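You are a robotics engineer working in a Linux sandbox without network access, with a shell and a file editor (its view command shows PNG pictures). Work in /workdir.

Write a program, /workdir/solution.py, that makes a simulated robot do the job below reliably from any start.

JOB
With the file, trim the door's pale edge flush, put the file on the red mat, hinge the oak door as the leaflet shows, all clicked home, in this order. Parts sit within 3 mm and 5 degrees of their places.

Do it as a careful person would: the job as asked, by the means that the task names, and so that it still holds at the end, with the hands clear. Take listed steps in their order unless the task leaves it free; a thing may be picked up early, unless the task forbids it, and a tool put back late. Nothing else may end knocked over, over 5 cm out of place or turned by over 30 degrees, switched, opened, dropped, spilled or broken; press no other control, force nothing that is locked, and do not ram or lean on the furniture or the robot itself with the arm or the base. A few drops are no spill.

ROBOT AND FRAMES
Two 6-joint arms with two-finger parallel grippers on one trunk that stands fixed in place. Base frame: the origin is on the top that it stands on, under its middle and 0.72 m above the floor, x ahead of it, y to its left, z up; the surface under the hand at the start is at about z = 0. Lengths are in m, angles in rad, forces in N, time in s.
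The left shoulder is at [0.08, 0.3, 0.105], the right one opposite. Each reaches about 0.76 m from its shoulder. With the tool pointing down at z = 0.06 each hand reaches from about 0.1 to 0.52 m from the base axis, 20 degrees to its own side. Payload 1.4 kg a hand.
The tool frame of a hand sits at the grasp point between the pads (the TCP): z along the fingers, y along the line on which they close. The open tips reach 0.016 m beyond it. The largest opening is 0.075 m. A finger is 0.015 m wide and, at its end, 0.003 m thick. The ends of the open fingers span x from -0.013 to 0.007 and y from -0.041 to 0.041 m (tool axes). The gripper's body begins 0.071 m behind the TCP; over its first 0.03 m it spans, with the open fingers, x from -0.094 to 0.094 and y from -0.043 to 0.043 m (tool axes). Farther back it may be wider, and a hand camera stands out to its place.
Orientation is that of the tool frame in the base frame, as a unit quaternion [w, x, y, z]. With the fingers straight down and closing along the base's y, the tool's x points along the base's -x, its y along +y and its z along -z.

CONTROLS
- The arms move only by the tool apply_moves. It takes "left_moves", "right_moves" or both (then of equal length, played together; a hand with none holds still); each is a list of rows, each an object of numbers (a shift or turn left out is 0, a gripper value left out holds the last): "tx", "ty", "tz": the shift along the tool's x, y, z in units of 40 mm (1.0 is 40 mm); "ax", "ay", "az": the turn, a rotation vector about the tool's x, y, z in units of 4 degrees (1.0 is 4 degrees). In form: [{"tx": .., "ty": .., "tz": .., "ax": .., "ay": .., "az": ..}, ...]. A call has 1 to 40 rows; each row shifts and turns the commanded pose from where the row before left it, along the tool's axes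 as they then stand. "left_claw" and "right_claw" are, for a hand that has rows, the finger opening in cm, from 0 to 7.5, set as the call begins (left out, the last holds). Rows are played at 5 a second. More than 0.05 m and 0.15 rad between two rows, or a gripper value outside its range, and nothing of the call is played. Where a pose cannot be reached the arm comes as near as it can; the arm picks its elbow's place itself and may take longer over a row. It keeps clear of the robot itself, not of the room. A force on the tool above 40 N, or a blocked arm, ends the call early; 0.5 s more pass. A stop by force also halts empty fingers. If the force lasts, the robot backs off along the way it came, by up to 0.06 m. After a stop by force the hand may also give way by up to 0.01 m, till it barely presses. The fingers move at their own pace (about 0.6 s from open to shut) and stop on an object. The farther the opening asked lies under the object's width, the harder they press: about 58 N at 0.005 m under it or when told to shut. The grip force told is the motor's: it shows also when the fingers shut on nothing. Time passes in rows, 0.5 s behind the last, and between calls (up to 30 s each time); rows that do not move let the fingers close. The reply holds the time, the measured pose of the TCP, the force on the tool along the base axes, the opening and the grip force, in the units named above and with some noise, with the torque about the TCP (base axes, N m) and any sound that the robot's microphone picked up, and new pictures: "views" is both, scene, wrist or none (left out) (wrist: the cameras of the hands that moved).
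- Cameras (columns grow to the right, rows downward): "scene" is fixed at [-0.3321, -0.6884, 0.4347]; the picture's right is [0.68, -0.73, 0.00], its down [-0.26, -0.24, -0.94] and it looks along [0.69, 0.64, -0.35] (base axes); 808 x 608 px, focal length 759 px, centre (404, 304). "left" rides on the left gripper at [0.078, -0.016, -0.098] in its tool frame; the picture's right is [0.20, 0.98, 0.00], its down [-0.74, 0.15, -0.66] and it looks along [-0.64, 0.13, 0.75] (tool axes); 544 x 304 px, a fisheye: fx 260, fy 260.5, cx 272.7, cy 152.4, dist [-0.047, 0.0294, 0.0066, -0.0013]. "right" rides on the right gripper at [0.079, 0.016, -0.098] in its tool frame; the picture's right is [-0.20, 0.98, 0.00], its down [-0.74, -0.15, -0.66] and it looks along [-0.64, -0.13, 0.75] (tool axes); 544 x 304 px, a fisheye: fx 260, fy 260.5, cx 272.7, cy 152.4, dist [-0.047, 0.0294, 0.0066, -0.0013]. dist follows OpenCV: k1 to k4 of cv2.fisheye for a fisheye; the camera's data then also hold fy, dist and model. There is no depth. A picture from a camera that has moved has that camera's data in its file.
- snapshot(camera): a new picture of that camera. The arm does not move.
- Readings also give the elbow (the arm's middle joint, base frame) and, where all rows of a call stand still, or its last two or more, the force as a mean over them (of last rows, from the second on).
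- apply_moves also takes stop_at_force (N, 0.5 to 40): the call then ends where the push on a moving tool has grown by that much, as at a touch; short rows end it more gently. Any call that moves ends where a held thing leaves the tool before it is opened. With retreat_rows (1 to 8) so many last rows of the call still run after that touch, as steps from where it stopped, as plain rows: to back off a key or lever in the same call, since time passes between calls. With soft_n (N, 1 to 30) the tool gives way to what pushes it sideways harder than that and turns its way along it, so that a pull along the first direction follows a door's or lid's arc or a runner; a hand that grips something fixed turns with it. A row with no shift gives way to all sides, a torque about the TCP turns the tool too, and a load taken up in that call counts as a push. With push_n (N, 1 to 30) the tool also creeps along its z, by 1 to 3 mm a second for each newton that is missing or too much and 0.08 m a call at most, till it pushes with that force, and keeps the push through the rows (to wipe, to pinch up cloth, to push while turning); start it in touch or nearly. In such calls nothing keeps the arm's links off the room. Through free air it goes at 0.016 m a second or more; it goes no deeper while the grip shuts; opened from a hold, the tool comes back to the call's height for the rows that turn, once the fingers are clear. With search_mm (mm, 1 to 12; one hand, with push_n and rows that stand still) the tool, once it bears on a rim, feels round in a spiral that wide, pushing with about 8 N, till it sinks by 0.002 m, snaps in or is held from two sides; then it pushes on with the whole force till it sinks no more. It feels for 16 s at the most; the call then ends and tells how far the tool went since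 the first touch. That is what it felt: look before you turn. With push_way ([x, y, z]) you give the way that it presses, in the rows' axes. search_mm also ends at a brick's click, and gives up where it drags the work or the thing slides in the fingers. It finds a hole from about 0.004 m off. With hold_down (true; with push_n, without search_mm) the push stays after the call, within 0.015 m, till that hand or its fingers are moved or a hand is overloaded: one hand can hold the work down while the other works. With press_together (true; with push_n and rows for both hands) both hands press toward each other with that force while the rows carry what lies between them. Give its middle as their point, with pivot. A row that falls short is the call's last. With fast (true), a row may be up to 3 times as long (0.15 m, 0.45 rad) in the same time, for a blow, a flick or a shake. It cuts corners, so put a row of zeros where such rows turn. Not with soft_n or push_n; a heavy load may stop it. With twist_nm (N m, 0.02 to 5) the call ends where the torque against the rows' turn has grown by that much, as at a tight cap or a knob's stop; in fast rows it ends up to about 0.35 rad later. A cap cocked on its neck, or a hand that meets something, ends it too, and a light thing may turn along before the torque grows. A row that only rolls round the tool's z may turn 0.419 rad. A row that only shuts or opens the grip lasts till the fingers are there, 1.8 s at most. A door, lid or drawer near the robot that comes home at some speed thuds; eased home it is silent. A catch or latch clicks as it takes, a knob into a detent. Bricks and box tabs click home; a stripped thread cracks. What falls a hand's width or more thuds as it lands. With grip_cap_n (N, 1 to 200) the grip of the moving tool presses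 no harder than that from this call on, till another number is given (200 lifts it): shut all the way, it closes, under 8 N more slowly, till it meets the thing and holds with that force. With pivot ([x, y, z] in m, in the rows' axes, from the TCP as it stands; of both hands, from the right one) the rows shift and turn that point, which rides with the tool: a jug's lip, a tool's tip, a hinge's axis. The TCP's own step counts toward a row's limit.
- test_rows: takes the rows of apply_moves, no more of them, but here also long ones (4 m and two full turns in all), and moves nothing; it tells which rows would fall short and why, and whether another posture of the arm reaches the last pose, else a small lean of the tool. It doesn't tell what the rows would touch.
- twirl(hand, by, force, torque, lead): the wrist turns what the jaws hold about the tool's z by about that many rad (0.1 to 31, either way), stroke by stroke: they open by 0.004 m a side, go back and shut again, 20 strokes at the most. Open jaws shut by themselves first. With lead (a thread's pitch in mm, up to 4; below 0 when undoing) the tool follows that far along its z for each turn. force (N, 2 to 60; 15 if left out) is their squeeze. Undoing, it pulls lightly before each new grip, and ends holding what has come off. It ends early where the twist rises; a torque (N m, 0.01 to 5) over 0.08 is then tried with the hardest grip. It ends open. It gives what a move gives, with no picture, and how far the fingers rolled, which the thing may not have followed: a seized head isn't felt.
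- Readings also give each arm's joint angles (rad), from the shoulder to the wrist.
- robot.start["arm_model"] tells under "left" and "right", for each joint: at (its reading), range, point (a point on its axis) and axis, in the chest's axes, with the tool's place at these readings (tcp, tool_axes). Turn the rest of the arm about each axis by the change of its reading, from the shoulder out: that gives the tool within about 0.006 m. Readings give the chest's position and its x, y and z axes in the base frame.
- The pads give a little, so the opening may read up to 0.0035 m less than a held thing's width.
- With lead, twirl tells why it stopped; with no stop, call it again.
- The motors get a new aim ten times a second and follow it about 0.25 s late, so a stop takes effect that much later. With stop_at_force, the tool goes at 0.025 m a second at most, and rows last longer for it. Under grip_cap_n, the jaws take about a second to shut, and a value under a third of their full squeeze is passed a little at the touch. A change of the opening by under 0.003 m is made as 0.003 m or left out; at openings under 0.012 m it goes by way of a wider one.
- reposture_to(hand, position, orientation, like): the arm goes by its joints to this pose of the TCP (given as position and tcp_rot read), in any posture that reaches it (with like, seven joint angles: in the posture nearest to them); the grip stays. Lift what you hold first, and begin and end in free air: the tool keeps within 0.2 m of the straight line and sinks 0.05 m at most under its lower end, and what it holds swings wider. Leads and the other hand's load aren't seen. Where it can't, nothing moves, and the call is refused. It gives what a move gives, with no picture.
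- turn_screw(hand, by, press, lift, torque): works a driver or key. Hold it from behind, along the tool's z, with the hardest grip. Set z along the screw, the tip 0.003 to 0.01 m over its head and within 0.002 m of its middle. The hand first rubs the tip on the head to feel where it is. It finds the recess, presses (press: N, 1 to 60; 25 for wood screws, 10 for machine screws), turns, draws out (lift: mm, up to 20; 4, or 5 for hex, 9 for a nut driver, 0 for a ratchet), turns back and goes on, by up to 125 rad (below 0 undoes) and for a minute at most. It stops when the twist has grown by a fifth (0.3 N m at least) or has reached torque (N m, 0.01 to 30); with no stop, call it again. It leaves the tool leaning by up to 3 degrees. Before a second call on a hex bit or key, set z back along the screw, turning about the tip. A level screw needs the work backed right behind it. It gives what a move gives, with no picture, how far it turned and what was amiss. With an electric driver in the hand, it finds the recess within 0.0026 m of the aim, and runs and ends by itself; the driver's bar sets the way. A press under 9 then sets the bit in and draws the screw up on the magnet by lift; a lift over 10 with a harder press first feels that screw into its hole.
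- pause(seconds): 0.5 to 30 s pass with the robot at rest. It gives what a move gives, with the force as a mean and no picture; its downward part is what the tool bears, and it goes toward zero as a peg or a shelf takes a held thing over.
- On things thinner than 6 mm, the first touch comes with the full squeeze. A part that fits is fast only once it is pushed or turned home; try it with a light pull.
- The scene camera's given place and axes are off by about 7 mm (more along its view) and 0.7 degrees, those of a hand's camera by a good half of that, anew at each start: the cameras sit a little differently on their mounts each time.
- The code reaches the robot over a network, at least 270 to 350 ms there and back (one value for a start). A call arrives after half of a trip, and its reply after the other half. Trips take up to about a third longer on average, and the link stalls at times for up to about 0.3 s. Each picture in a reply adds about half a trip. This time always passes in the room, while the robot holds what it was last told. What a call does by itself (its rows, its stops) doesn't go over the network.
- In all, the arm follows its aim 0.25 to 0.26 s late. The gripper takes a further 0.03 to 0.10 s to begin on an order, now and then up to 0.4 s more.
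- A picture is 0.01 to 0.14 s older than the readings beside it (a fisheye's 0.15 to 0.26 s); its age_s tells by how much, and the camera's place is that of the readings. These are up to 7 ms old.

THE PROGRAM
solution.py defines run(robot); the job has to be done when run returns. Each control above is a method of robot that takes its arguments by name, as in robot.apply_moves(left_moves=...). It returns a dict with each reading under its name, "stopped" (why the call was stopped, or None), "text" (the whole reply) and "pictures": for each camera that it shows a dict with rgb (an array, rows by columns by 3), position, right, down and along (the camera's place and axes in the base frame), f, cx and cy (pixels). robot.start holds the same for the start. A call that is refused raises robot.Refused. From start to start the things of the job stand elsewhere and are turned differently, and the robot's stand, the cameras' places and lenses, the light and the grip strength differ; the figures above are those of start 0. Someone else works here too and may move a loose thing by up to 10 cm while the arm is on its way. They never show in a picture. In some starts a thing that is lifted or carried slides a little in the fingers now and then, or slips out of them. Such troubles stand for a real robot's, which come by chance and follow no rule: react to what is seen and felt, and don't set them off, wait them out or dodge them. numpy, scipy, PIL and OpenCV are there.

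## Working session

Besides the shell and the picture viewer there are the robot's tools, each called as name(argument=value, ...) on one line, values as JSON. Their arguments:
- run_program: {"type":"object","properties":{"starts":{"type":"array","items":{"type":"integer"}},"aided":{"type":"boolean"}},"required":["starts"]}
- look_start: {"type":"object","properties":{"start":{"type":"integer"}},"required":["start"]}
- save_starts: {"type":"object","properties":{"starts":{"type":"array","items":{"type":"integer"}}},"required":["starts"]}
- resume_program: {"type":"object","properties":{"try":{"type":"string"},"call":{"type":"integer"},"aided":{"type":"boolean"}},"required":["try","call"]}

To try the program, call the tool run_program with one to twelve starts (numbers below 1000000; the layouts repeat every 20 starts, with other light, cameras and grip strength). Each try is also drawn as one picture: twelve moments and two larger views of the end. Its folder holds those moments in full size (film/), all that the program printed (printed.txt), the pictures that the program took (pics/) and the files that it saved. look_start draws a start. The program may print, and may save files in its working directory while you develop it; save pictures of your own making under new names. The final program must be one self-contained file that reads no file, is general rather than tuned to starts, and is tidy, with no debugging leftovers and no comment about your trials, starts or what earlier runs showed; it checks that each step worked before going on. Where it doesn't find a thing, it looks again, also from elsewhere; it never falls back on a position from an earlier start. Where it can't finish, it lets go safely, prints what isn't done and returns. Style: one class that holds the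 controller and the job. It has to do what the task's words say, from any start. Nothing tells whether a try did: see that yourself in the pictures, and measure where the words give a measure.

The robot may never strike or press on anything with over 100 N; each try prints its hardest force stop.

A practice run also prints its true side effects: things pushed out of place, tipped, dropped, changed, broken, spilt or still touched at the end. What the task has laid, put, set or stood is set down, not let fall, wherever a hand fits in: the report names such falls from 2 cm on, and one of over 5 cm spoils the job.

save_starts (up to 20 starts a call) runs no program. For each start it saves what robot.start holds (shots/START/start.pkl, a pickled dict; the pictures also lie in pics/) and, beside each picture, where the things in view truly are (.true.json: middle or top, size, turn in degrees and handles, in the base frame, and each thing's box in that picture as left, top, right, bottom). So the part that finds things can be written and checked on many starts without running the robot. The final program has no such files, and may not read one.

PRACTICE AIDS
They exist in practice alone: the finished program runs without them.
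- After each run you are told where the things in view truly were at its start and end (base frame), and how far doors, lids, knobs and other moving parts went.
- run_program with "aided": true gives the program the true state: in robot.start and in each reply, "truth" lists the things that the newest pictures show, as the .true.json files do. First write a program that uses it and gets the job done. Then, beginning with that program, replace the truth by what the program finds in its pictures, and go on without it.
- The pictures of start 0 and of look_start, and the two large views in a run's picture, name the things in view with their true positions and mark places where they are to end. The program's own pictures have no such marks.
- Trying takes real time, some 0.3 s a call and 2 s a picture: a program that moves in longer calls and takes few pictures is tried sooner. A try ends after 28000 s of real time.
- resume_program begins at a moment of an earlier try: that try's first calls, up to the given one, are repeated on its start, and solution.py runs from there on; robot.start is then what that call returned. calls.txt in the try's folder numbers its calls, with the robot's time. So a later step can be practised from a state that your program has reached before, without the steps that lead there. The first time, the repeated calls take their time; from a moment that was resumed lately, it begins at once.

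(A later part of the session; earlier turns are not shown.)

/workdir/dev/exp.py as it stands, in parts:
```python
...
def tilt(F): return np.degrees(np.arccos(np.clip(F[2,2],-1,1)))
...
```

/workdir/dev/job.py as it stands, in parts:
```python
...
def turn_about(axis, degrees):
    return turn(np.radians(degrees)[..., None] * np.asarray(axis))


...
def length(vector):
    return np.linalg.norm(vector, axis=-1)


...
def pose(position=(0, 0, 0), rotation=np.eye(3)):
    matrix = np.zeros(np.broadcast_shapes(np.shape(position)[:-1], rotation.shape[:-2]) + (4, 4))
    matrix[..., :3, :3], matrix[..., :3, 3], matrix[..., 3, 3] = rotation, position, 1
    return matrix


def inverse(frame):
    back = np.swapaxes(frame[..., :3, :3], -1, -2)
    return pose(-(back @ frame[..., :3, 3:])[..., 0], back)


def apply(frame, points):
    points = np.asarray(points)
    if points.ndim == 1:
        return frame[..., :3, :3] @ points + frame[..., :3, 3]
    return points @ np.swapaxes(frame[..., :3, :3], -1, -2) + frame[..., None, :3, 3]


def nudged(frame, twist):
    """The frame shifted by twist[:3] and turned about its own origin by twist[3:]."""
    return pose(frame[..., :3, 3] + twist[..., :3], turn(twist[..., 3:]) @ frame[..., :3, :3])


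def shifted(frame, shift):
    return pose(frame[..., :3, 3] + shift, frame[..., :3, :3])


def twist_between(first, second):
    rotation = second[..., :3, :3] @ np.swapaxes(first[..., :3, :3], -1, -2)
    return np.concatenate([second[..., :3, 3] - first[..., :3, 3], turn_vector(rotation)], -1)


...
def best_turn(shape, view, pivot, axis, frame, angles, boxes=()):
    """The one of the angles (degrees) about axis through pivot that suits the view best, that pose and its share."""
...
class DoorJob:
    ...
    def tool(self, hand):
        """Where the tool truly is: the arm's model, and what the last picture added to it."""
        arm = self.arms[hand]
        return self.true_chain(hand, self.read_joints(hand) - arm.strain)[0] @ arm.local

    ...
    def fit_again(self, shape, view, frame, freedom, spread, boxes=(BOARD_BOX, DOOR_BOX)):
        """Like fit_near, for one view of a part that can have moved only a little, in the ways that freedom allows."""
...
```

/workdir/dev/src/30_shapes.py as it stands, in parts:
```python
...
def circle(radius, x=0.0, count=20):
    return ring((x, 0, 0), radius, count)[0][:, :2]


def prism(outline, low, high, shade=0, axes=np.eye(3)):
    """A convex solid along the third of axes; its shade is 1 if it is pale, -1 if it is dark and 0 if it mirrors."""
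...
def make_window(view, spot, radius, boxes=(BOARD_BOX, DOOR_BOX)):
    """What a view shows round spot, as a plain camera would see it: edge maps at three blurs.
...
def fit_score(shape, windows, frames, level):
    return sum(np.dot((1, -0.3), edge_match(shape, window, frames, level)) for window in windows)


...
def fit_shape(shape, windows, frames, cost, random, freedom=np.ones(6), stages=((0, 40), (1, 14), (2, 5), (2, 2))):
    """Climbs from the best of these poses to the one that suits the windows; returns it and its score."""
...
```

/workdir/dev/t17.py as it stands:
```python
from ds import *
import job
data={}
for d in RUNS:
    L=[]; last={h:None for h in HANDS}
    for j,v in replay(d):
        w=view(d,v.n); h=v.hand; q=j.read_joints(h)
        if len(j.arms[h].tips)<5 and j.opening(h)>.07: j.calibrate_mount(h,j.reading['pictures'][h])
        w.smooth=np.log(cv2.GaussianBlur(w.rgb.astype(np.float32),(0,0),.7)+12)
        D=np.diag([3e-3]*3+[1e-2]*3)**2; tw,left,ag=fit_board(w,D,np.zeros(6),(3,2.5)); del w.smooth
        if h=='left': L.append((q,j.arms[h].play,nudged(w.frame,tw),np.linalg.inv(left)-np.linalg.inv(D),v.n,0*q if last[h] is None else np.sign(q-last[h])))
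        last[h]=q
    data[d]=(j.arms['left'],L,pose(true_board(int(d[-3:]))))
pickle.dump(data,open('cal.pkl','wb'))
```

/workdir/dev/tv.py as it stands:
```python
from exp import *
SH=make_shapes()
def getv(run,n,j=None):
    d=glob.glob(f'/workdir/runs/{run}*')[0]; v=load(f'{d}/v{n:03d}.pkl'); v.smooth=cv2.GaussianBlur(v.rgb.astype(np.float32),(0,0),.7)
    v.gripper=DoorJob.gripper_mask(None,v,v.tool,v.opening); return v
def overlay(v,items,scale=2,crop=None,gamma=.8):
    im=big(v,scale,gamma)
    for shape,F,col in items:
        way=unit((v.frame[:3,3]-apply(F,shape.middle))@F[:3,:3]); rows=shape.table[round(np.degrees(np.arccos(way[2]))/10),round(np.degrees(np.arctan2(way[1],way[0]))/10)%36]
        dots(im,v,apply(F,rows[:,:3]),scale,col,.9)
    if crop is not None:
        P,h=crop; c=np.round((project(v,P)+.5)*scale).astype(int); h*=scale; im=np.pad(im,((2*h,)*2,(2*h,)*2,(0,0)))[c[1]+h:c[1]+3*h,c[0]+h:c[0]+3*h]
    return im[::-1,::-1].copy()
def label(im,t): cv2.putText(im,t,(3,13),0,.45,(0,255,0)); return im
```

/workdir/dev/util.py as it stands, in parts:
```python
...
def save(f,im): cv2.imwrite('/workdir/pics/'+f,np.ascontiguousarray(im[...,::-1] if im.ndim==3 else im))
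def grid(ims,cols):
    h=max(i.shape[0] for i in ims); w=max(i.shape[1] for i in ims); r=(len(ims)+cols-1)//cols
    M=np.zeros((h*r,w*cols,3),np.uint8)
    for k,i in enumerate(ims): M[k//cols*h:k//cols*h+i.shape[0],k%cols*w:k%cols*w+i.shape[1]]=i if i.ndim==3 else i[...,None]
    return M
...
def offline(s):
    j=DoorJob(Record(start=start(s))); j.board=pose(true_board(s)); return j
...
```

```bash
cd /workdir/runs; for r in 41 44 99 70 80; do echo == $r; grep  "PLAN\|!! st" 034_start$r/trace.txt | sed 's/the commanded pose is now the measured one//' | cut -c1-135; done
```

```text
== 41
32 PLAN hinge [-120, 235, 18] t0 h-0 c 3.1 left g15/0.4 y-0 p24 s0 -> [28, -85, 50] t0 h0 y-0 p24 s0 final
40 !! stopped in row 4 (left hand): the held thing left the tool; 
48 PLAN hinge [-99, 230, 34] t21 h-5 c 0.9 left g15/0.0 y-5 p7 s0 -> [28, -85, 50] t0 h0 y-0 p28 s0 final
61 PLAN hinge [-119, 335, 19] t0 h-0 c 2.8 left g15/0.4 y-0 p-4 s-0 -> [28, 85, 50] t0 h0 y-0 p-4 s0 final
75 PLAN pin [0, 255, 18] t0 h-10 c 1.1 left g13/0.4 y-10 p20 s-0 -> [18, -109, 53] t0 h-60 y-60 p20 s0 final
95 PLAN pin [0, 299, 17] t0 h-91 c 0.9 left g13/0.4 y-1 p16 s-0 -> [18, -61, 53] t0 h-60 y-60 p16 s0 final
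116 PLAN pin [0, 344, 18] t0 h0 c 0.3 left g13/0.0 y-0 p4 s0 -> [18, 61, 53] t0 h-60 y-60 p4 s0 final
139 PLAN pin [-185, 249, 11] t0 h69 c 10.5 left g15/4.1 y-6 p2 s16 -> [-55, 200, 30] t0 h-60 y-60 p2 s16 stage
154 PLAN pin [-55, 189, 24] t90 h-114 c 5.6 left g13/0.0 y66 p-2 s0 -> [50, 385, 24] t90 h-30 y15 p-2 s0 stage
167 PLAN pin [50, 384, 25] t90 h-166 c 2.9 left g13/0.4 y14 p42 s0 -> [18, 109, 53] t0 h60 y60 p-48 s0 final
230 PLAN pin [47, 383, 25] t90 h-167 c 2.9 left g13/0.4 y13 p42 s0 -> [18, 109, 53] t0 h60 y60 p-48 s0 final
280 PLAN pin [18, 109, 58] t0 h-45 c 0.3 left g13/0.0 y-45 p8 s0 -> [18, 109, 53] t0 h-45 y-45 p8 s0 final
292 PLAN cover [75, 285, 18] t0 h180 c 1.9 left g16/0.5 y-0 p32 s0 -> [67, -85, 72] t0 h0 y-0 p32 s0 final
309 PLAN cover [67, -85, 75] t0 h0 c 0.6 right g16/0.0 y-0 p12 s0 -> [67, -85, 72] t0 h0 y-0 p12 s0 final
321 PLAN cover [75, 235, 18] t0 h0 c 0.6 left g16/0.0 y0 p4 s0 -> [67, 85, 72] t0 h0 y-0 p4 s0 final
330 !! stopped in row 7 (left hand): the held thing left the tool; 
390 PLAN cover [87, 161, 24] t0 h-1 c 0.5 left g16/0.0 y-1 p12 s-0 -> [67, 85, 72] t0 h0 y-0 p12 s0 final
== 44
76 PLAN hinge [-119, 234, 18] t0 h0 c 1.8 left g15/0.0 y0 p20 s0 -> [28, -85, 50] t0 h0 y-0 p20 s0 final
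89 PLAN hinge [-119, 335, 18] t0 h-0 c 0.4 left g15/0.0 y-0 p8 s-0 -> [28, 85, 50] t0 h0 y-0 p8 s0 final
189 PLAN hinge [27, 86, 50] t0 h76 c 1.0 left g15/0.0 y76 p4 s-0 -> [28, 85, 50] t0 h0 y-0 p4 s0 final
204 PLAN pin [0, 210, 17] t0 h-168 c 1.1 left g13/0.4 y-18 p20 s-0 -> [18, -109, 53] t0 h-60 y-60 p20 s0 final
222 PLAN pin [-187, 439, 11] t0 h98 c 0.5 left g13/0.0 y98 p12 s0 -> [18, -61, 53] t0 h-45 y-45 p12 s0 final
240 PLAN pin [-109, 475, 6] t90 h-95 c 5.3 left g13/0.0 y85 p6 s0 -> [-90, 0, 57] t90 h-90 y-45 p6 s0 stage
255 PLAN pin [-89, 1, 56] t90 h135 c 3.0 left g13/0.4 y-45 p50 s-0 -> [18, 61, 53] t0 h-135 y-135 p-40 s0 final
272 PLAN pin [18, 61, 57] t0 h-60 c 0.5 left g13/0.0 y-60 p8 s0 -> [18, 61, 53] t0 h-60 y-60 p8 s0 final
283 PLAN pin [-232, 223, 6] t90 h-162 c 8.2 left g13/0.4 y18 p-14 s15 -> [-45, 385, 24] t90 h75 y120 p-14 s-0 stage
298 PLAN pin [-44, 389, 25] t90 h121 c 2.9 left g13/0.4 y121 p-46 s0 -> [18, 109, 53] t0 h-30 y-30 p44 s0 final
315 PLAN pin [18, 109, 60] t0 h-30 c 0.4 left g13/0.0 y-30 p8 s0 -> [18, 109, 53] t0 h-30 y-30 p8 s0 final
318 PLAN pin [18, 109, 60] t0 h-30 c 0.4 left g13/0.0 y-30 p8 s0 -> [18, 109, 53] t0 h-30 y-30 p8 s0 final
329 PLAN cover [74, 285, 19] t0 h0 c 1.6 left g16/0.5 y0 p28 s-0 -> [67, -85, 72] t0 h0 y-0 p28 s0 final
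345 PLAN cover [74, 235, 19] t0 h-180 c 0.5 left g16/0.0 y0 p12 s0 -> [67, 85, 72] t0 h0 y-0 p12 s0 final
== 99
44 PLAN hinge [-119, 235, 18] t0 h0 c 1.6 right g15/0.0 y0 p32 s0 -> [28, -85, 50] t0 h0 y-0 p32 s0 final
61 PLAN hinge [-119, 334, 19] t0 h-1 c 0.6 left g15/0.0 y-1 p12 s-0 -> [28, 85, 50] t0 h0 y-0 p12 s0 final
77 PLAN pin [0, 210, 17] t0 h-139 c 1.5 right g13/0.4 y56 p24 s0 -> [18, -109, 53] t0 h15 y15 p24 s0 final
97 PLAN pin [-77, 439, 11] t0 h19 c 2.7 left g13/0.4 y94 p-36 s-0 -> [18, -61, 53] t0 h60 y60 p-36 s0 final
119 PLAN pin [18, -61, 58] t0 h60 c 0.6 right g13/0.0 y60 p8 s0 -> [18, -61, 53] t0 h60 y60 p8 s0 final
146 PLAN pin [-46, 490, 6] t90 h-81 c 5.6 left g13/0.0 y99 p6 s0 -> [-90, 90, 57] t90 h-90 y-45 p6 s0 stage
162 PLAN pin [-90, 91, 57] t90 h135 c 3.1 left g13/0.4 y-44 p50 s-0 -> [18, 61, 53] t0 h-150 y-150 p-40 s0 final
165 PLAN pin [-90, 91, 57] t90 h135 c 3.1 left g13/0.4 y-45 p50 s-0 -> [18, 61, 53] t0 h-150 y-150 p-40 s0 final
222 PLAN pin [-89, 96, 57] t90 h135 c 3.1 left g13/0.4 y-45 p50 s-0 -> [18, 61, 53] t0 h-150 y-150 p-40 s0 final
243 PLAN pin [18, 61, 58] t0 h45 c 0.6 right g13/0.0 y45 p16 s0 -> [18, 61, 53] t0 h45 y45 p16 s0 final
256 PLAN pin [-222, 297, 10] t180 h73 c 12.4 left g13/0.4 y28 p-20 s0 -> [-125, 285, 27] t180 h-150 y30 p-20 s-0 stage
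272 PLAN pin [-124, 284, 28] t180 h163 c 8.7 left g13/0.4 y-137 p-44 s-0 -> [-90, -90, 57] t90 h-120 y-75 p46 s-0 stage
283 PLAN pin [-112, 277, 28] t180 h-88 c 10.1 left g13/0.4 y-163 p-44 s0 -> [-90, -90, 57] t90 h-120 y-75 p46 s-0 stage
299 PLAN pin [-91, -91, 57] t90 h-76 c 3.2 right g13/0.4 y-76 p-46 s-0 -> [18, 109, 53] t0 h-15 y-15 p44 s0 final
320 PLAN pin [18, 109, 56] t0 h-45 c 0.5 left g13/0.0 y-45 p12 s0 -> [18, 109, 53] t0 h-45 y-45 p12 s0 final
324 PLAN pin [22, 108, 60] t34 h-180 c 1.9 left g13/0.4 y-12 p3 s-8 -> [18, 109, 53] t0 h-30 y-30 p36 s0 final
342 PLAN pin [18, 109, 60] t0 h-45 c 0.5 left g13/0.0 y-45 p12 s0 -> [18, 109, 53] t0 h-45 y-45 p12 s0 final
369 PLAN cover [74, 285, 19] t0 h0 c 3.1 left g16/0.0 y0 p8 s0 -> [-90, 90, 56] t0 h-90 y-90 p8 s0 stage
383 PLAN cover [-89, 88, 56] t0 h-90 c 0.6 right g16/0.0 y90 p16 s0 -> [67, -85, 72] t0 h0 y-0 p16 s0 final
403 PLAN cover [-196, 193, 5] t41 h-111 c 5.6 left g37/2.0 y-21 p17 s0 -> [-50, 290, 24] t0 h150 y60 p-24 s0 stage
419 PLAN cover [-46, 298, 24] t41 h149 c 5.7 left g37/2.0 y59 p-21 s0 -> [-55, 200, 24] t0 h15 y-75 p20 s0 stage
434 PLAN cover [-56, 200, 24] t0 h15 c 0.8 left g16/0.0 y15 p20 s0 -> [67, 85, 72] t0 h0 y-0 p20 s0 final
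== 70
32 PLAN hinge [-121, 235, 18] t0 h1 c 0.6 left g15/0.0 y1 p12 s0 -> [28, -85, 50] t0 h0 y-0 p12 s0 final
49 PLAN hinge [-53, 448, 15] t20 h-70 c 6.1 left g15/0.0 y-69 p-21 s-20 -> [28, 85, 50] t0 h-105 y-105 p-20 s0 stage
64 PLAN hinge [29, 85, 49] t0 h-105 c 0.9 left g15/0.0 y-105 p8 s-0 -> [28, 85, 50] t0 h0 y-0 p8 s0 final
79 PLAN pin [-111, 346, 17] t0 h-94 c 0.8 left g13/0.0 y41 p8 s-0 -> [18, -109, 53] t0 h-60 y-60 p8 s0 final
101 PLAN pin [0, 255, 17] t0 h36 c 0.8 left g13/0.4 y6 p12 s0 -> [18, -61, 53] t0 h-30 y-30 p12 s0 final
121 PLAN pin [-184, -64, 11] t0 h-82 c 1.5 left g13/0.0 y-7 p4 s-0 -> [18, 61, 53] t0 h-60 y-60 p4 s0 final
145 PLAN pin [-192, 217, 7] t90 h172 c 12.0 left g15/4.8 y-40 p0 s0 -> [-45, 385, 24] t90 h-0 y13 p-0 s0 stage
160 PLAN pin [-39, 381, 25] t90 h-139 c 3.0 left g13/0.4 y41 p42 s0 -> [18, 109, 53] t0 h105 y105 p-48 s0 final
182 PLAN pin [18, 109, 58] t0 h-30 c 0.4 left g13/0.0 y-30 p8 s0 -> [18, 109, 53] t0 h-30 y-30 p8 s0 final
185 PLAN pin [18, 109, 58] t0 h-30 c 0.4 left g13/0.0 y-30 p8 s0 -> [18, 109, 53] t0 h-30 y-30 p8 s0 final
198 PLAN cover [-193, 311, 16] t150 h173 c 19.8 left g16/0.0 y-8 p30 s-1 -> [-125, 285, 25] t180 h-135 y45 p-0 s-0 stage
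211 PLAN cover [-126, 284, 24] t0 h-135 c 0.7 left g16/0.0 y45 p16 s0 -> [67, -85, 72] t0 h0 y-0 p16 s0 final
230 PLAN cover [-189, 249, 11] t33 h-179 c 5.4 left g16/0.5 y-3 p-16 s-6 -> [-125, 285, 24] t0 h150 y150 p-48 s0 stage
245 PLAN cover [-124, 284, 24] t0 h-31 c 0.6 left g16/0.0 y-31 p12 s-0 -> [67, 85, 72] t0 h0 y-0 p12 s0 final
== 80
36 PLAN hinge [-119, 234, 18] t0 h0 c 3.2 left g15/0.0 y0 p4 s0 -> [28, 85, 50] t0 h30 y30 p4 s0 stage
51 PLAN hinge [27, 85, 50] t0 h30 c 0.7 right g15/0.0 y30 p16 s-0 -> [28, -85, 50] t0 h0 y-0 p16 s0 final
68 PLAN hinge [-119, 334, 18] t0 h-0 c 2.7 left g15/0.4 y-0 p-4 s-0 -> [28, 85, 50] t0 h0 y-0 p-4 s0 final
85 PLAN pin [0, 209, 18] t0 h-171 c 1.0 left g13/0.4 y-21 p20 s-0 -> [18, -109, 53] t0 h-60 y-60 p20 s0 final
102 PLAN pin [0, 254, 18] t0 h25 c 0.9 left g13/0.4 y-20 p16 s0 -> [18, -61, 53] t0 h-60 y-60 p16 s0 final
121 PLAN pin [-85, 495, 6] t90 h-91 c 5.3 left g13/0.0 y88 p6 s0 -> [-90, 0, 57] t90 h-90 y-45 p6 s0 stage
136 PLAN pin [-90, 1, 57] t90 h133 c 3.0 left g13/0.4 y-47 p50 s-0 -> [18, 61, 53] t0 h-150 y-150 p-40 s0 final
154 PLAN pin [18, 61, 58] t0 h-60 c 0.4 left g13/0.0 y-60 p8 s0 -> [18, 61, 53] t0 h-60 y-60 p8 s0 final
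167 PLAN pin [-25, 463, 9] t180 h100 c 11.5 left g13/0.4 y25 p4 s0 -> [-90, 90, 60] t180 h120 y-60 p4 s-0 stage
182 PLAN pin [-91, 91, 60] t180 h-45 c 8.7 right g13/0.4 y165 p-44 s0 -> [-90, 0, 57] t90 h45 y90 p46 s-0 stage
198 PLAN pin [-88, 0, 57] t90 h90 c 2.9 left g13/0.4 y-89 p46 s-0 -> [18, 109, 53] t0 h60 y60 p-44 s0 final
217 PLAN pin [18, 109, 60] t0 h-30 c 0.3 left g13/0.0 y-30 p8 s0 -> [18, 109, 53] t0 h-30 y-30 p8 s0 final
220 PLAN pin [18, 109, 60] t0 h-45 c 0.3 left g13/0.0 y-45 p8 s0 -> [18, 109, 53] t0 h-45 y-45 p8 s0 final
232 PLAN cover [75, 285, 19] t0 h-180 c 1.9 left g16/0.5 y0 p32 s0 -> [67, -85, 72] t0 h0 y-0 p32 s0 final
249 PLAN cover [67, -85, 75] t0 h0 c 0.6 right g16/0.0 y-0 p12 s0 -> [67, -85, 72] t0 h0 y-0 p12 s0 final
262 PLAN cover [75, 235, 19] t0 h0 c 0.5 left g16/0.0 y0 p8 s0 -> [67, 85, 72] t0 h0 y-0 p8 s0 final
```

```bash
cd /workdir/runs; t(){ echo "== $1"; awk -v a=$2 -v b=$3 '$1+0>=a && $1+0<=b' 034_start$1/trace.txt | cut -c1-150 | head -${4:-40}; }; t 44 89 189 48; t 74 42 96 30
```

```text
== 44
89 PLAN hinge [-119, 335, 18] t0 h-0 c 0.4 left g15/0.0 y-0 p8 s-0 -> [28, 85, 50] t0 h0 y-0 p8 s0 final
90 v71 hover hinge [-120, 335, 18] t0 h-0 share 0.22 err [-0.6, -0.4, 0.3] t0 y-90.0 moved [-0.4, 0.2, -0.0, -0.0, 0.0, 0.2]
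94  shut miss [-0.1, 0.0, 1.6, 0.1, -0.3, 0.0] w 0.0153
96 v72  in hand [-1.1, -0.8, 0.5] share 0.24 agree 0.93 [28, 83, 75] t0 h-0 err [0.3, -0.6, 0.6] t1 y-90.0
98    rub goal [2.0, 0.6] at [0.4, -0.3, -8.3] true [1, 0, -10] slack 0.0 lead [0.0, 0.0]
99    back [-1.13 -0.49 -2.01]
100 v73  in hand [-3.9, 5.8, -17.4] share 0.13 agree 0.92 [32, 85, 45] t17 h0 err [2.0, -1.0, 2.0] t0 y-90.0
100 v73   shake drift [-0.3, 0.3, 0.3] seen [5.0, -0.1, -4.8, -0.0, -17.3, 0.2] agree 0.92 err [2.0, -1.0, 2.0] t0 y-90.0
101 v74  in hand [-0.0, -0.1, -0.0] share 0.13 agree 0.92 [33, 85, 45] t17 h0 err [2.0, -1.0, 2.0] t0 y-90.0
101 v74   shake drift [5.0, -0.1, -4.8] seen [5.0, -0.1, -4.7, -0.0, -17.3, 0.2] agree 0.92 err [2.0, -1.0, 2.0] t0 y-90.0
103 v75  in hand [0.6, -0.5, 2.1] share 0.13 agree 0.87 [29, 87, 72] t2 h45 err [2.9, 2.6, -0.7] t17 y-45.0
105    rub goal [2.0, 0.6] at [4.8, 3.5, -10.8] true [3, 1, -11] slack 0.0 lead [0.0, 0.0]
106    back [-1.67  0.68 -2.65]
107 v76  in hand [-5.4, -0.6, -0.1] share 0.13 agree 0.87 [31, 89, 48] t1 h45 err [2.3, 2.5, 0.8] t15 y-46.0
107 v76   shake drift [0.6, 0.5, -2.7] seen [3.9, 3.8, -1.9, 0.6, -0.1, -0.3] agree 0.87 err [2.3, 2.5, 0.8] t15 y-46.0
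108 v77  in hand [-0.0, 0.0, 0.0] share 0.13 agree 0.86 [32, 89, 48] t1 h45 err [2.3, 1.8, 0.8] t14 y-45.0
108 v77   shake drift [3.6, 3.4, -2.2] seen [4.0, 3.9, -2.1, 0.5, -0.6, 0.1] agree 0.86 err [2.3, 1.8, 0.8] t14 y-45.0
110 v78  in hand [0.1, -0.1, -0.0] share 0.12 agree 0.87 [28, 87, 68] t0 h45 err [1.7, 2.5, 0.5] t15 y-45.0
112    rub goal [2.0, 0.6] at [5.4, 4.5, -9.3] true [4, 2, -10] slack 0.0 lead [0.0, 0.0]
113    back [-1.64 -0.39 -3.96]
114 v79  in hand [-6.3, -0.7, -0.1] share 0.11 agree 0.88 [32, 89, 48] t0 h45 err [1.8, 2.4, 0.7] t15 y-46.0
114 v79   shake drift [0.3, -0.2, -2.6] seen [4.3, 3.7, -1.8, 0.3, 0.1, -0.4] agree 0.88 err [1.8, 2.4, 0.7] t15 y-46.0
115 v80  in hand [0.0, -0.0, 0.1] share 0.12 agree 0.86 [32, 88, 48] t0 h45 err [1.4, 2.3, 1.1] t15 y-45.0
115 v80   shake drift [4.2, 3.6, -2.1] seen [4.1, 3.5, -1.6, 0.3, -0.3, 0.2] agree 0.86 err [1.4, 2.3, 1.1] t15 y-45.0
117 v81  in hand [-0.1, 0.2, -0.0] share 0.11 agree 0.87 [28, 86, 65] t0 h45 err [2.2, 2.4, -0.2] t15 y-45.0
119    rub goal [2.0, 0.6] at [5.3, 4.1, -8.8] true [4, 2, -9] slack 0.0 lead [0.0, 0.0]
120    back [-1.44 -0.21 -4.36]
121 v82  in hand [-6.1, -0.7, -0.0] share 0.11 agree 0.88 [32, 88, 48] t0 h44 err [1.8, 2.1, 0.8] t15 y-46.0
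121 v82   shake drift [0.2, -0.2, -2.9] seen [4.2, 3.4, -1.8, 0.4, 0.1, -0.6] agree 0.88 err [1.8, 2.1, 0.8] t15 y-46.0
122 v83  in hand [0.1, -0.2, -0.1] share 0.11 agree 0.88 [32, 88, 48] t1 h45 err [1.5, 2.2, 1.1] t15 y-46.0
122 v83   shake drift [4.1, 3.4, -1.7] seen [4.2, 3.4, -1.7, 0.5, -0.4, -0.1] agree 0.88 err [1.5, 2.2, 1.1] t15 y-46.0
124 v84  in hand [-0.3, 0.3, -0.9] share 0.15 agree 0.85 [28, 87, 67] t1 h60 err [1.2, 2.5, 0.9] t15 y-31.0
126    rub goal [2.0, 0.6] at [4.0, 5.2, -8.3] true [3, 3, -9] slack 0.0 lead [0.0, 0.0]
127    back [-1.03 -0.14 -2.51]
128 v85  in hand [-6.0, -1.0, 1.0] share 0.13 agree 0.83 [32, 90, 50] t1 h59 err [1.7, 3.0, 0.3] t16 y-31.0
128 v85   shake drift [0.5, -0.2, -0.3] seen [4.3, 5.2, 0.0, -0.7, 0.1, -0.6] agree 0.83 err [1.7, 3.0, 0.3] t16 y-31.0
129 v86  in hand [0.0, -0.0, 0.0] share 0.13 agree 0.83 [32, 90, 48] t1 h60 err [2.0, 2.9, 0.2] t14 y-31.0
129 v86   shake drift [4.6, 5.8, -1.2] seen [4.8, 5.3, -1.8, 0.8, -0.7, -0.4] agree 0.83 err [2.0, 2.9, 0.2] t14 y-31.0
131 v87  in hand [0.0, -0.0, 0.1] share 0.13 agree 0.86 [28, 87, 68] t0 h60 err [1.7, 2.7, -0.1] t15 y-31.0
133    rub goal [2.0, 0.6] at [3.4, 4.4, -8.4] true [2, 1, -13] slack 0.0 lead [0.0, 0.0]
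134    back [-2.02 -0.22 -0.37]
135 v88  in hand [-0.7, -4.6, 14.9] share 0.25 agree 0.88 [28, 85, 58] t15 h60 err [-0.9, -0.5, 2.6] t11 y-31.0
135 v88   shake drift [0.2, -0.4, 2.0] seen [0.6, 0.2, 7.8, -13.1, 7.3, -0.3] agree 0.88 err [-0.9, -0.5, 2.6] t11 y-31.0
136 v89  in hand [0.4, -0.7, 1.0] share 0.22 agree 0.91 [27, 83, 55] t2 h60 err [-1.5, -2.0, 2.8] t2 y-31.0
136 v89   shake drift [-0.4, -1.3, 4.1] seen [-0.7, -2.0, 5.2, -2.1, 0.6, -0.1] agree 0.91 err [-1.5, -2.0, 2.8] t2 y-31.0
138 v90  in hand [-0.0, 0.1, -0.1] share 0.23 agree 0.91 [26, 86, 71] t0 h60 err [-1.1, -1.4, 2.4] t4 y-31.0
140    rub goal [2.0, 0.6] at [0.5, -0.1, 2.9] true [2, 1, 0] slack 0.0 lead [0.0, 0.0]
141    rub goal [-3.0, 1.8] at [-1.1, 0.0, 3.1] true [2, 2, 0] slack 0.6 lead [0.5, 0.4]
== 74
42 v36 examine pin [-208, 181, 9] t180 h18 share 0.30 err [1.1, -0.6, -0.4] t180 y82.0
42 PLAN hinge [-119, 235, 18] t0 h-0 c 1.2 right g15/0.0 y-0 p24 s0 -> [28, -85, 50] t0 h0 y-0 p24 s0 final
44 v37 hover hinge [-119, 235, 18] t0 h-0 share 0.22 err [-0.1, -0.2, 0.4] t0 y-90.0 moved [-0.2, 0.2, 0.0, -0.0, 0.0, 0.0]
49  shut miss [0.8, 1.1, 2.5, 0.1, -0.2, 0.5] w 0.0154
51 v38  in hand [-2.0, 6.2, -14.5] share 0.08 agree 0.91 [32, -86, 63] t14 h0 err [2.6, 0.3, 4.3] t1 y-90.0
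52 v39  in hand [-0.6, -0.7, 1.4] share 0.07 agree 0.86 [28, -85, 72] t1 h0 err [4.3, 0.7, 3.3] t13 y-90.0
54    rub goal [2.0, 0.6] at [5.7, 0.2, -6.9] true [2, 0, -11] slack 0.0 lead [0.0, 0.0]
55    back [-0.12  0.22 -1.12]
56 v40  in hand [-5.9, 1.2, -0.9] share 0.08 agree 0.89 [34, -85, 52] t1 h0 err [4.0, 0.0, 3.6] t12 y-90.0
56 v40   shake drift [-0.2, 0.4, 1.6] seen [6.3, 0.0, 1.7, -0.1, -1.0, 0.0] agree 0.89 err [4.0, 0.0, 3.6] t12 y-90.0
57 v41  in hand [0.0, 0.1, -0.1] share 0.07 agree 0.89 [34, -85, 51] t1 h0 err [3.9, 0.1, 3.6] t11 y-90.0
57 v41   shake drift [6.3, -0.2, 1.8] seen [6.3, 0.1, 1.5, -0.1, -1.5, 0.0] agree 0.89 err [3.9, 0.1, 3.6] t11 y-90.0
59 v42  in hand [-0.2, 0.2, -1.0] share 0.06 agree 0.90 [28, -85, 71] t1 h-0 err [3.6, -0.0, 3.7] t12 y-90.0
61    rub goal [2.0, 0.6] at [6.4, 0.6, -6.9] true [3, 1, -11] slack 0.0 lead [0.0, 0.0]
62    back [-0.27  0.4  -1.6 ]
63 v43  in hand [-6.2, 1.0, 0.0] share 0.09 agree 0.90 [34, -84, 52] t0 h0 err [3.3, -0.5, 3.5] t13 y-90.0
63 v43   shake drift [-0.2, 0.4, 1.0] seen [6.5, 0.5, 1.9, 0.0, -0.1, 0.1] agree 0.90 err [3.3, -0.5, 3.5] t13 y-90.0
64 v44  in hand [0.0, 0.0, 0.1] share 0.08 agree 0.91 [34, -84, 52] t1 h0 err [4.1, -0.5, 3.6] t11 y-90.0
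64 v44   shake drift [6.9, -0.4, 1.9] seen [6.5, 0.5, 1.6, 0.1, -1.2, 0.0] agree 0.91 err [4.1, -0.5, 3.6] t11 y-90.0
66 v45  in hand [0.3, -0.2, 0.9] share 0.08 agree 0.88 [27, -86, 70] t1 h-0 err [4.1, 0.4, 3.7] t13 y-90.0
68    rub goal [2.0, 0.6] at [6.6, -0.1, -6.1] true [3, 1, -10] slack 0.0 lead [0.0, 0.0]
69    back [-0.24  0.56 -2.77]
70 v46  in hand [-6.4, 1.4, 0.1] share 0.10 agree 0.90 [34, -84, 52] t0 h0 err [4.0, -0.3, 3.2] t12 y-90.0
70 v46   shake drift [-0.2, 0.5, 0.6] seen [6.2, 0.6, 1.7, -0.1, 0.1, 0.2] agree 0.90 err [4.0, -0.3, 3.2] t12 y-90.0
71 v47  in hand [1.0, 0.7, -0.3] share 0.12 agree 0.90 [33, -85, 51] t2 h0 err [2.8, -0.5, 2.7] t11 y-90.0
71 v47   shake drift [6.1, -0.0, 1.9] seen [5.2, 0.5, 0.6, 0.2, -1.5, 0.1] agree 0.90 err [2.8, -0.5, 2.7] t11 y-90.0
73 v48  in hand [-1.1, -0.6, 0.2] share 0.07 agree 0.83 [29, -84, 72] t0 h0 err [4.5, 0.6, 3.1] t12 y-90.0
75    rub goal [2.0, 0.6] at [6.2, 0.3, -7.3] true [2, 0, -11] slack 0.0 lead [0.0, 0.0]
76    back [-0.35  0.79 -1.93]
77 v49  in hand [-4.6, 1.4, 0.8] share 0.12 agree 0.87 [33, -85, 51] t1 h0 err [2.9, 0.5, 2.3] t12 y-90.0
```

```bash
cd /workdir/dev; awk '/^def levelled/,/^def file_match/' src/30_shapes.py; awk '/^def make_window/,/^def fit_board/' src/20_pictures.py | head -70; grep -n "^def " src/20_pictures.py src/30_shapes.py src/10_geometry.py | cut -d: -f3 | tr '\n' ' '
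```

```text
def levelled(shape, frame):
    """A fitted pose without the small lean that a fit leaves; a round part's y axis is laid level."""
    if len(shape.twins) > 2:
        side = unit(np.cross(frame[:3, 2], EZ + 1e-5 * EX))
        frame = pose(frame[:3, 3], np.c_[np.cross(side, frame[:3, 2]), side, frame[:3, 2]])
    ups = shape.ups @ frame[:3, :3].T
    lean, rolls = np.cross(ups[ups[:, 2].argmax()], EZ), len(shape.twins) > 2 and abs(frame[2, 2]) < 0.5
    if length(lean) > 0.003 * (1 + rolls) / (shape.radius + 0.004):
        return frame
    return nudged(frame @ pose(shape.middle), np.r_[0, 0, 0, lean]) @ pose(-shape.middle)


def in_sight(view, spots):
    """Whether neither the gripper nor the board hides these spots from the view."""
    eye, spots = view.frame[:3, 3], np.asarray(spots)
    hidden = sample(view.gripper, project(view, spots).reshape((1, 1, 2) if spots.ndim == 1 else (len(spots), -1, 2)),
                    1, cv2.INTER_NEAREST).reshape(spots.shape[:-1])
    return (hidden == 0) & unblocked(eye, spots)


def unblocked(eyes, spots):
    return np.minimum(box_entry(eyes, spots - eyes, *BOARD_BOX), box_entry(eyes, spots - eyes, *DOOR_BOX)) > 1


def grid_colours(view, grid):
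    """The logarithms of the colours that the view shows on a grid, and where it shows them."""
    colours = np.log(cv2.GaussianBlur(sample(view.smooth, project(view, grid)), (0, 0), 1.1) + 12)
    return colours, in_sight(view, grid) & (length(grid - view.frame[:3, 3]) < 0.42)


def file_match(views, frames, inner, outer):
def make_view(picture, frame=None) def project(view, points, frame=None) def sample(image, pixels, border=0, mode=cv2.INTER_LINEAR) def fill_hull(mask, view, points) def redness(rgb) def find_tip(view, guess) def board_edges(eye) def edge_profiles(view, frame, reach) def strongest_edges(steps, change, spread) def camera_slopes(view, frame, points, normals) def fit_board(view, doubt, twist, reaches) def rough_twists(view, doubt, random) def rectangle(x_from, x_to, half_width) def circle(radius, x=0.0, count=20) def prism(outline, low, high, shade=0, axes=np.eye(3)) def front_of(solids, points, way) def edge_table(solids, count, middle, radius) def make_grips(choices, turns) def make_shape(name, solids, count, rests, turns, grips, focus=None) def make_shapes() def make_gripper() def map_cells(points) def height_under(heights, points) def draw_level(heights, outline, height, middle=(0, 0)) def make_floor() def widened(heights, cells) def gap_under(heights, points) def dropped(shape, frames, floor) def laid_file(spots, yaws, floor) def filing_contact(yaw) def filing_pose(y, yaw) def make_window(view, spot, radius, boxes=(BOARD_BOX, DOOR_BOX)) def edge_match(shape, window, frames, level) def fit_score(shape, windows, frames, level) def best_turn(shape, view, pivot, axis, frame, angles, boxes=()) def rest_cost(shape, frames, floor, ground) def fit_shape(shape, windows, frames, cost, random, freedom=np.ones(6), stages=((0, 40), (1, 14), (2, 5), (2, 2))) def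 rest_guesses(shape, rest, spot, spread, count, floor, random) def levelled(shape, frame) def in_sight(view, spots) def unblocked(eyes, spots) def grid_colours(view, grid) def file_match(views, frames, inner, outer) def ridge_heights(view, ys) def blobs(view, grid, shade) def turn(vector) def turn_about(axis, degrees) def turn_vector(matrix) def length(vector) def unit(vector) def wrapped(angle) def pose(position=(0, 0, 0), rotation=np.eye(3)) def inverse(frame) def apply(frame, points) def nudged(frame, twist) def shifted(frame, shift) def twist_between(first, second) def squared_up(axes) def heading(frame) def tool_pose(position, yaw=0.0, pitch=0.0) def backed_off(tool, distance) def combinations(*choices) def plane_grid(xs, ys, height) def line(first, second, step) def ring(middle, radius, count) def box_entry(eye, rays, low, high) 
```

```bash
cd /workdir/dev; awk '/^def make_window/,/^def rest_cost/' src/30_shapes.py; cat > t101.py <<'E'
"""hinge in hand: overlay of the fit that was used"""
from tv import *
ims=[]
for run,n in (('034_start74',38),('034_start74',39),('034_start44',72),('034_start44',73),('034_start44',88),('034_start99',40)):
    v=getv(run,n)
    if not v.held: continue
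    F=v.tool@v.held[1]; ims.append(label(overlay(v,[(SH['hinge'],F,(0,255,0))],2,(apply(v.tool,TIP),130)),f'{run} {n}'))
save('a.png',grid(ims,3))
E
python t101.py
```

```text
def make_window(view, spot, radius, boxes=(BOARD_BOX, DOOR_BOX)):
    """What a view shows round spot, as a plain camera would see it: edge maps at three blurs.

    A map holds the way to the paler side, as long as the edge is sure, and how far the sight reaches.
    """
    eye, focal = view.frame[:3, 3], 300.0
    along = unit(spot - eye)
    right = unit(np.cross(view.frame[:3, 1], along))
    frame = pose(eye, np.c_[right, np.cross(along, right), along])
    half = int(min(focal * radius / length(spot - eye), 160)) + 6
    steps = np.arange(-half, half + 1) / focal
    rays = plane_grid(steps, steps, 1.0).transpose(1, 0, 2) @ frame[:3, :3].T
    pixels = project(view, eye + rays)
    colours = sample(view.rgb, pixels, mode=cv2.INTER_CUBIC).astype(np.float32)
    light = cv2.GaussianBlur(colours, (0, 0), 5) + 12
    reach = np.min([box_entry(eye, rays, *box) for box in boxes], 0).clip(0, 2) + 0.001 if boxes else 2
    free = 1 - cv2.dilate(sample(view.gripper, pixels, 1, cv2.INTER_NEAREST), np.ones((5, 5), np.uint8))
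    maps = []
    for blur in (3.0, 1.7, 0.9):
        smooth = cv2.GaussianBlur(colours, (0, 0), blur)
        slope = (cv2.Scharr(smooth, -1, 1, 0) + 1j * cv2.Scharr(smooth, -1, 0, 1)) * (blur + 1) / 16 / light
        way = np.sqrt((slope ** 2).mean(-1))
        way *= np.where((way * slope[..., 2].conj()).real < 0, -1, 1) * free
        way /= cv2.dilate(np.abs(way), np.ones((int(3 * blur) | 3,) * 2, np.uint8)) + 0.05
        maps.append(np.dstack([way.real, way.imag, reach * free]).astype(np.float32))
    return Record(back=inverse(frame), focal=focal, half=half, maps=maps, colours=colours)


def edge_match(shape, window, frames, level):
    """For each pose of the part: the length of its edges that the window confirms, and of those in sight (mm)."""
    local = (window.back @ frames).astype(np.float32)
    way = unit(-(apply(local, shape.middle)[:, None] @ local[:, :3, :3])[:, 0])
    rows = shape.table[np.rint(np.degrees(np.arccos(way[:, 2].clip(-1, 1))) / 10).astype(int),
                       np.rint(np.degrees(np.arctan2(way[:, 1], way[:, 0])) / 10).astype(int) % 36]
    rows = rows[:, ::1 if level else 2]
    points, across = apply(local, rows[..., :3]), rows[..., 3:6] @ local[:, :2, :3].transpose(0, 2, 1)
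    found = sample(window.maps[level], points[..., :2] * (window.focal / points[..., 2:]) + window.half)
    along = found[..., 0] * across[..., 0] + found[..., 1] * across[..., 1]
    along = np.where(rows[..., 7] > 0, np.maximum(along, 0), np.abs(along))
    weights = rows[..., 6] * (points[..., 2] < found[..., 2]) * (1 if level else 2)
    return (weights * along ** 3 / (found[..., 0] ** 2 + found[..., 1] ** 2 + 1e-6)).sum(1), weights.sum(1)


def fit_score(shape, windows, frames, level):
    return sum(np.dot((1, -0.3), edge_match(shape, window, frames, level)) for window in windows)


def best_turn(shape, view, pivot, axis, frame, angles, boxes=()):
    """The one of the angles (degrees) about axis through pivot that suits the view best, that pose and its share."""
    frames = pose(pivot, turn_about(axis, angles)) @ shifted(frame, -pivot)
    middles = apply(frames, shape.middle)
    windows = [make_window(view, middles.mean(0), shape.radius + length(np.ptp(middles, axis=0)) / 2, boxes)]
    best = np.argmax(sum(fit_score(shape, windows, frames, level) for level in (1, 2)) - 0.3 * np.abs(angles).clip(0, 30))
    return angles[best], frames[best], fit_score(shape, windows, frames[[best]], 2)[0] / shape.table[..., 6].sum(-1).mean()


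def rest_cost(shape, frames, floor, ground):
```

View /workdir/pics/a.png

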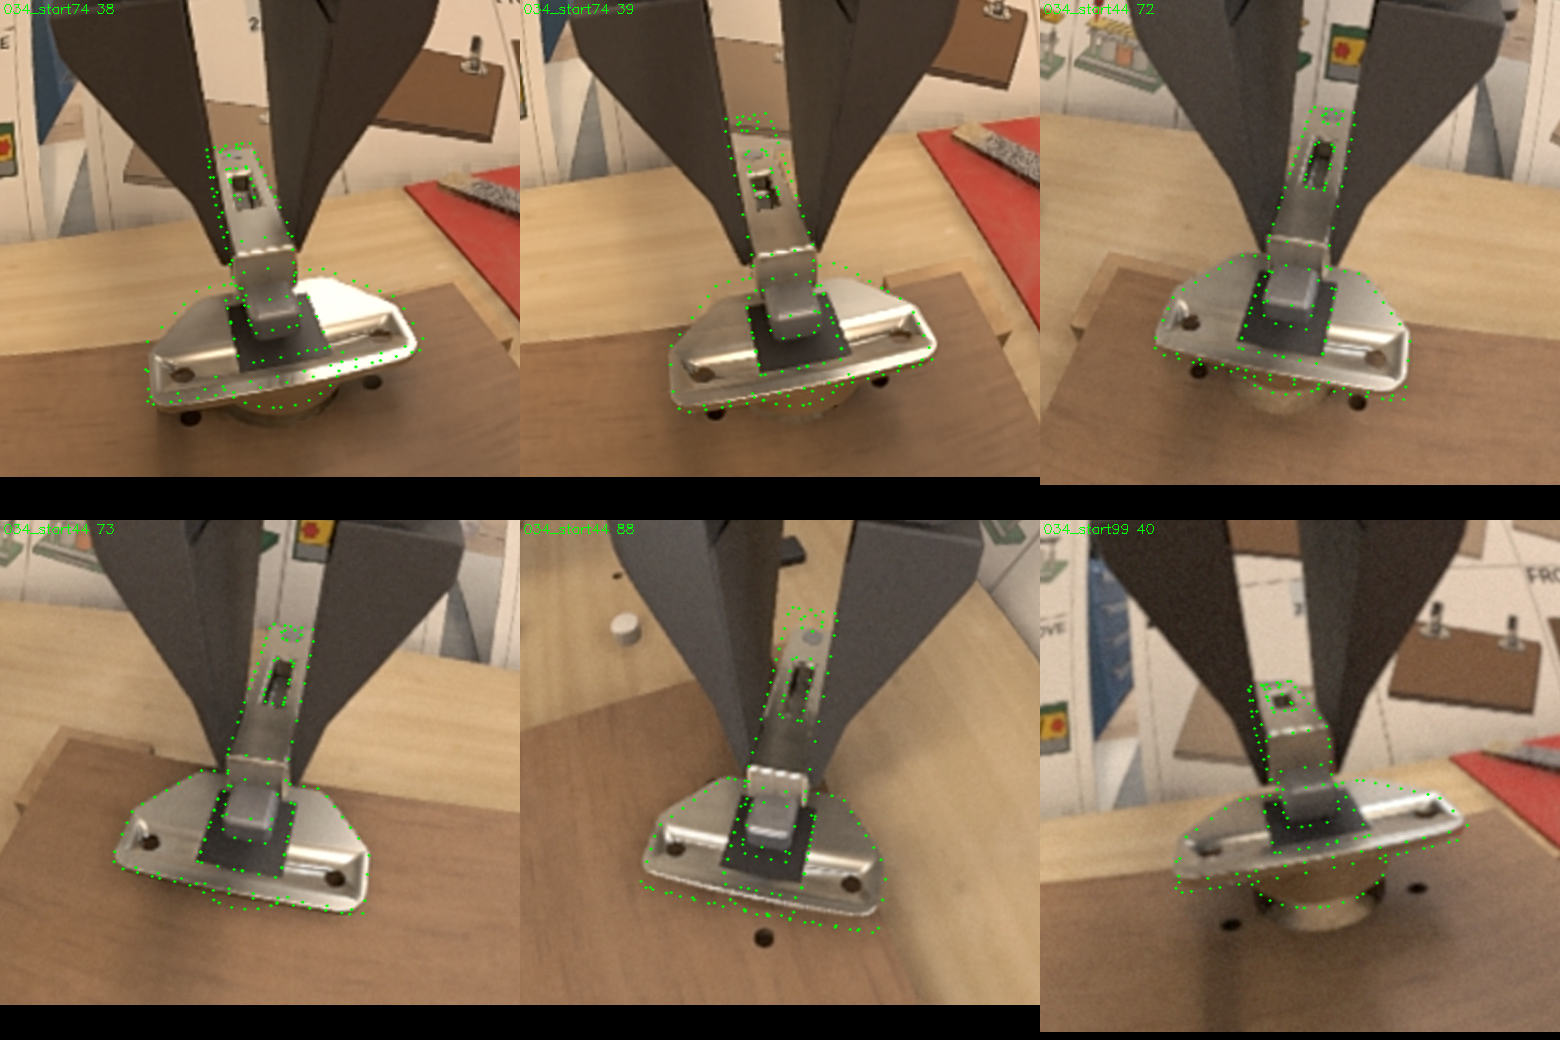

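```bash
cd /workdir/dev; cat > t102.py <<'E'
"""hinge in hand: dataset and variants"""
from tv import *
import sys,re
def dataset():
    D=[]
    for d in sorted(glob.glob('/workdir/runs/03[124]_*')):
        run=d.split('/')[-1]; taken=None
        for l in open(d+'/trace.txt'):
            if 'shut miss' in l: taken=None
            m=re.match(r'(\d+) v(\d+)  in hand',l)
            if not m: continue
            v=getv(run,int(m[2]))
            if v.held[0]!='hinge': continue
            if taken is None: taken=v.held[1]
            c=apply(v.tool@v.held[1],SH['hinge'].middle)
            T=[t for t in v.truth if t['name'].endswith('hinge') and 'goal' not in t['name']]
            if not T: continue
            t=min(T,key=lambda t:length(np.array(t['centre'])-v.origin-c))
            D.append((run,int(m[2]),taken,t))
    return D
J=offline(0)
def old(v,taken):
    S=SH['hinge']; close=Record(**dict(vars(v),frame=v.mount))
    _,F,sh=best_turn(S,close,PINCH,EY,taken,np.arange(-30,30.1,1))
    F,sh=J.fit_again(S,close,F,IN_FINGERS,.002,())
    return v.tool@F,sh
def new(v,taken,S=SH['hinge'],fr=(1,.5,1,0,1,0),sp=.002,pen=.002):
    out=[]
    for a in (0,-8,8,-16,16,-24,24):
        F=v.tool@pose(PINCH,turn_about(EY,float(a)))@shifted(taken,-PINCH)
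        F,sh=J.fit_again(S,v,F,np.array(fr),sp); out.append((sh-pen*abs(a),sh,F))
    _,sh,F=max(out,key=lambda o:o[0]); return F,sh
def ev(f,D):
    R=[]
    for run,n,taken,t in D:
        v=getv(run,n); F,sh=f(v,taken); R.append((tilt(F)-t['tilt'],*((apply(F,SH['hinge'].middle)+v.origin-t['centre'])*1e3),sh,t['tilt']))
    R=np.array(R); bad=np.abs(R[:,0])>4.5
    print(len(R),'bad',bad.sum(),'rms',np.sqrt((R[~bad,:4]**2).mean(0)),'share',np.percentile(R[~bad,4],(5,50)),[(D[i][0][-3:],D[i][1],round(R[i,0]),round(R[i,4],2)) for i in np.flatnonzero(bad)][:16]); return R
if __name__=='__main__':
    D=dataset(); D=[d for i,d in enumerate(D)]
    t=time.time(); ev(eval(sys.argv[1]),D); print((time.time()-t)/len(D))
E
export OMP_NUM_THREADS=1; python t102.py old & python t102.py new; wait
```

```text
218 bad 48 rms [1.73 1.02 0.85 1.14] share [0.14 0.21] [('161', 55, 8, np.float64(0.04)), ('161', 56, 8, np.float64(0.07)), ('161', 57, -7, np.float64(0.07)), ('164', 48, 7, np.float64(0.12)), ('164', 49, -6, np.float64(0.1)), ('174', 71, 6, np.float64(0.14)), ('174', 75, 6, np.float64(0.12)), ('t33', 32, 5, np.float64(0.11)), ('t34', 32, 8, np.float64(0.14)), ('t34', 33, -7, np.float64(0.1)), ('t64', 87, 8, np.float64(0.13)), ('t64', 88, -7, np.float64(0.11)), ('t44', 73, 17, np.float64(0.13)), ('t44', 74, 17, np.float64(0.13)), ('t44', 75, -15, np.float64(0.13)), ('t44', 76, -14, np.float64(0.13))]
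0.14149621867258613
218 bad 11 rms [1.22 0.91 0.69 1.13] share [0.17 0.26] [('161', 62, 7, np.float64(0.34)), ('161', 63, 5, np.float64(0.34)), ('169', 96, 9, np.float64(0.74)), ('169', 97, 10, np.float64(0.78)), ('t41', 42, 6, np.float64(0.38)), ('t42', 37, 15, np.float64(0.39)), ('t44', 109, 7, np.float64(0.34)), ('t70', 35, 7, np.float64(0.29)), ('t70', 36, 8, np.float64(0.36)), ('t80', 45, 11, np.float64(0.69)), ('t93', 37, 10, np.float64(0.38))]
0.7397362267205475
```

```bash
cd /workdir/dev; python - <<'E'
s=open('t102.py').read()
s=s.replace("def ev(f,D):",'''import job
def holes():
    src=open('src/30_shapes.py').read().replace("prism(circle(0.0035, 0.0635, 12), ARM_TOP - 0.0002, ARM_TOP)]","prism(circle(0.0035, 0.0635, 12), ARM_TOP - 0.0002, ARM_TOP)]+[prism(circle(0.0025, HOLE_X - CUP_X, 12) + (0, y), 0.0026, FLANGE_TOP, -1) for y in (-HOLE_Y, HOLE_Y)]")
    g=dict(vars(job)); exec(src,g); return g['make_shapes']()['hinge']
def one(v,taken,S=SH['hinge'],wy=.4,pen=.004,sp=.002):
    base=v.tool@taken; win=[make_window(v,apply(base,S.middle),S.radius+.012)]
    pin=v.tool@pose(PINCH); sc=np.array([sp,sp*wy,sp,1,.17,1]); fr=np.array([1,wy,1,0,1,0]); whole=S.table[...,6].sum(-1).mean()
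    loc=inverse(pin)@base
    def cost(F): return pen*whole*length(twist_between(np.eye(4),inverse(pin)@F@inverse(loc))/sc)**2
    tw=J.random.normal(size=(4000,6))*sc*(fr>0)*J.random.random((4000,1))*1.7
    F=pin@nudged(np.eye(4),tw)@loc
    F,_=fit_shape(S,win,F,cost,J.random,np.array([1,1,1,0,0,0]) if 0 else FREE(v))
    return F,fit_score(S,win,F[None],2)[0]/whole
def FREE(v): return np.ones(6)
def two(v,taken,S=SH['hinge'],wy=.4,pen=.004,sp=.002,occl=True):
    """in the tool frame"""
    win=make_window(v,apply(v.tool@taken,S.middle),S.radius+.012,*([] if occl else [()])); win.back=win.back@v.tool
    sc=np.array([sp,sp*wy,sp,1,.17,1]); fr=np.array([1,wy,1,0,1,0]); whole=S.table[...,6].sum(-1).mean(); loc=shifted(taken,-PINCH)
    def cost(F): return pen*whole*length(twist_between(pose(PINCH),F@inverse(loc))/sc)**2
    tw=J.random.normal(size=(4000,6))*sc*(fr>0)*J.random.random((4000,1))*1.7
    F,_=fit_shape(S,[win],nudged(pose(PINCH),tw)@loc,cost,J.random,fr)
    return v.tool@F,fit_score(S,[win],F[None],2)[0]/whole
def ev(f,D):''').replace("round(R[i,4],2))","int(R[i,4]*100))").replace("t=time.time(); ev(eval(sys.argv[1]),D); print((time.time()-t)/len(D))","H=holes()\n    for a in sys.argv[1:]: t=time.time(); print(a); ev(eval('lambda v,t:'+a),D); print('%.2f'%((time.time()-t)/len(D)))")
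open('t102.py','w').write(s)
E
export OMP_NUM_THREADS=1; python t102.py "two(v,t)" "two(v,t,occl=False)" "two(v,t,pen=.002)" > /tmp/a.txt & python t102.py "two(v,t,H)" "two(v,t,H,pen=.008)" "two(v,t,H,wy=.7)"; wait; cat /tmp/a.txt
```

```text
two(v,t,H)
218 bad 1 rms [1.07 1.   0.59 1.11] share [0.16 0.25] [('t44', 99, 11, 17)]
0.14
two(v,t,H,pen=.008)
218 bad 0 rms [1.08 0.99 0.63 1.05] share [0.16 0.25] []
0.15
two(v,t,H,wy=.7)
218 bad 0 rms [1.09 1.   0.58 1.09] share [0.16 0.25] []
0.15
two(v,t)
218 bad 0 rms [1.49 0.99 0.54 0.9 ] share [0.16 0.24] []
0.14
two(v,t,occl=False)
218 bad 1 rms [1.5  1.06 0.55 0.91] share [0.15 0.24] [('t80', 34, 6, 21)]
0.14
two(v,t,pen=.002)
218 bad 0 rms [1.49 1.05 0.54 0.91] share [0.16 0.24] []
0.15
```

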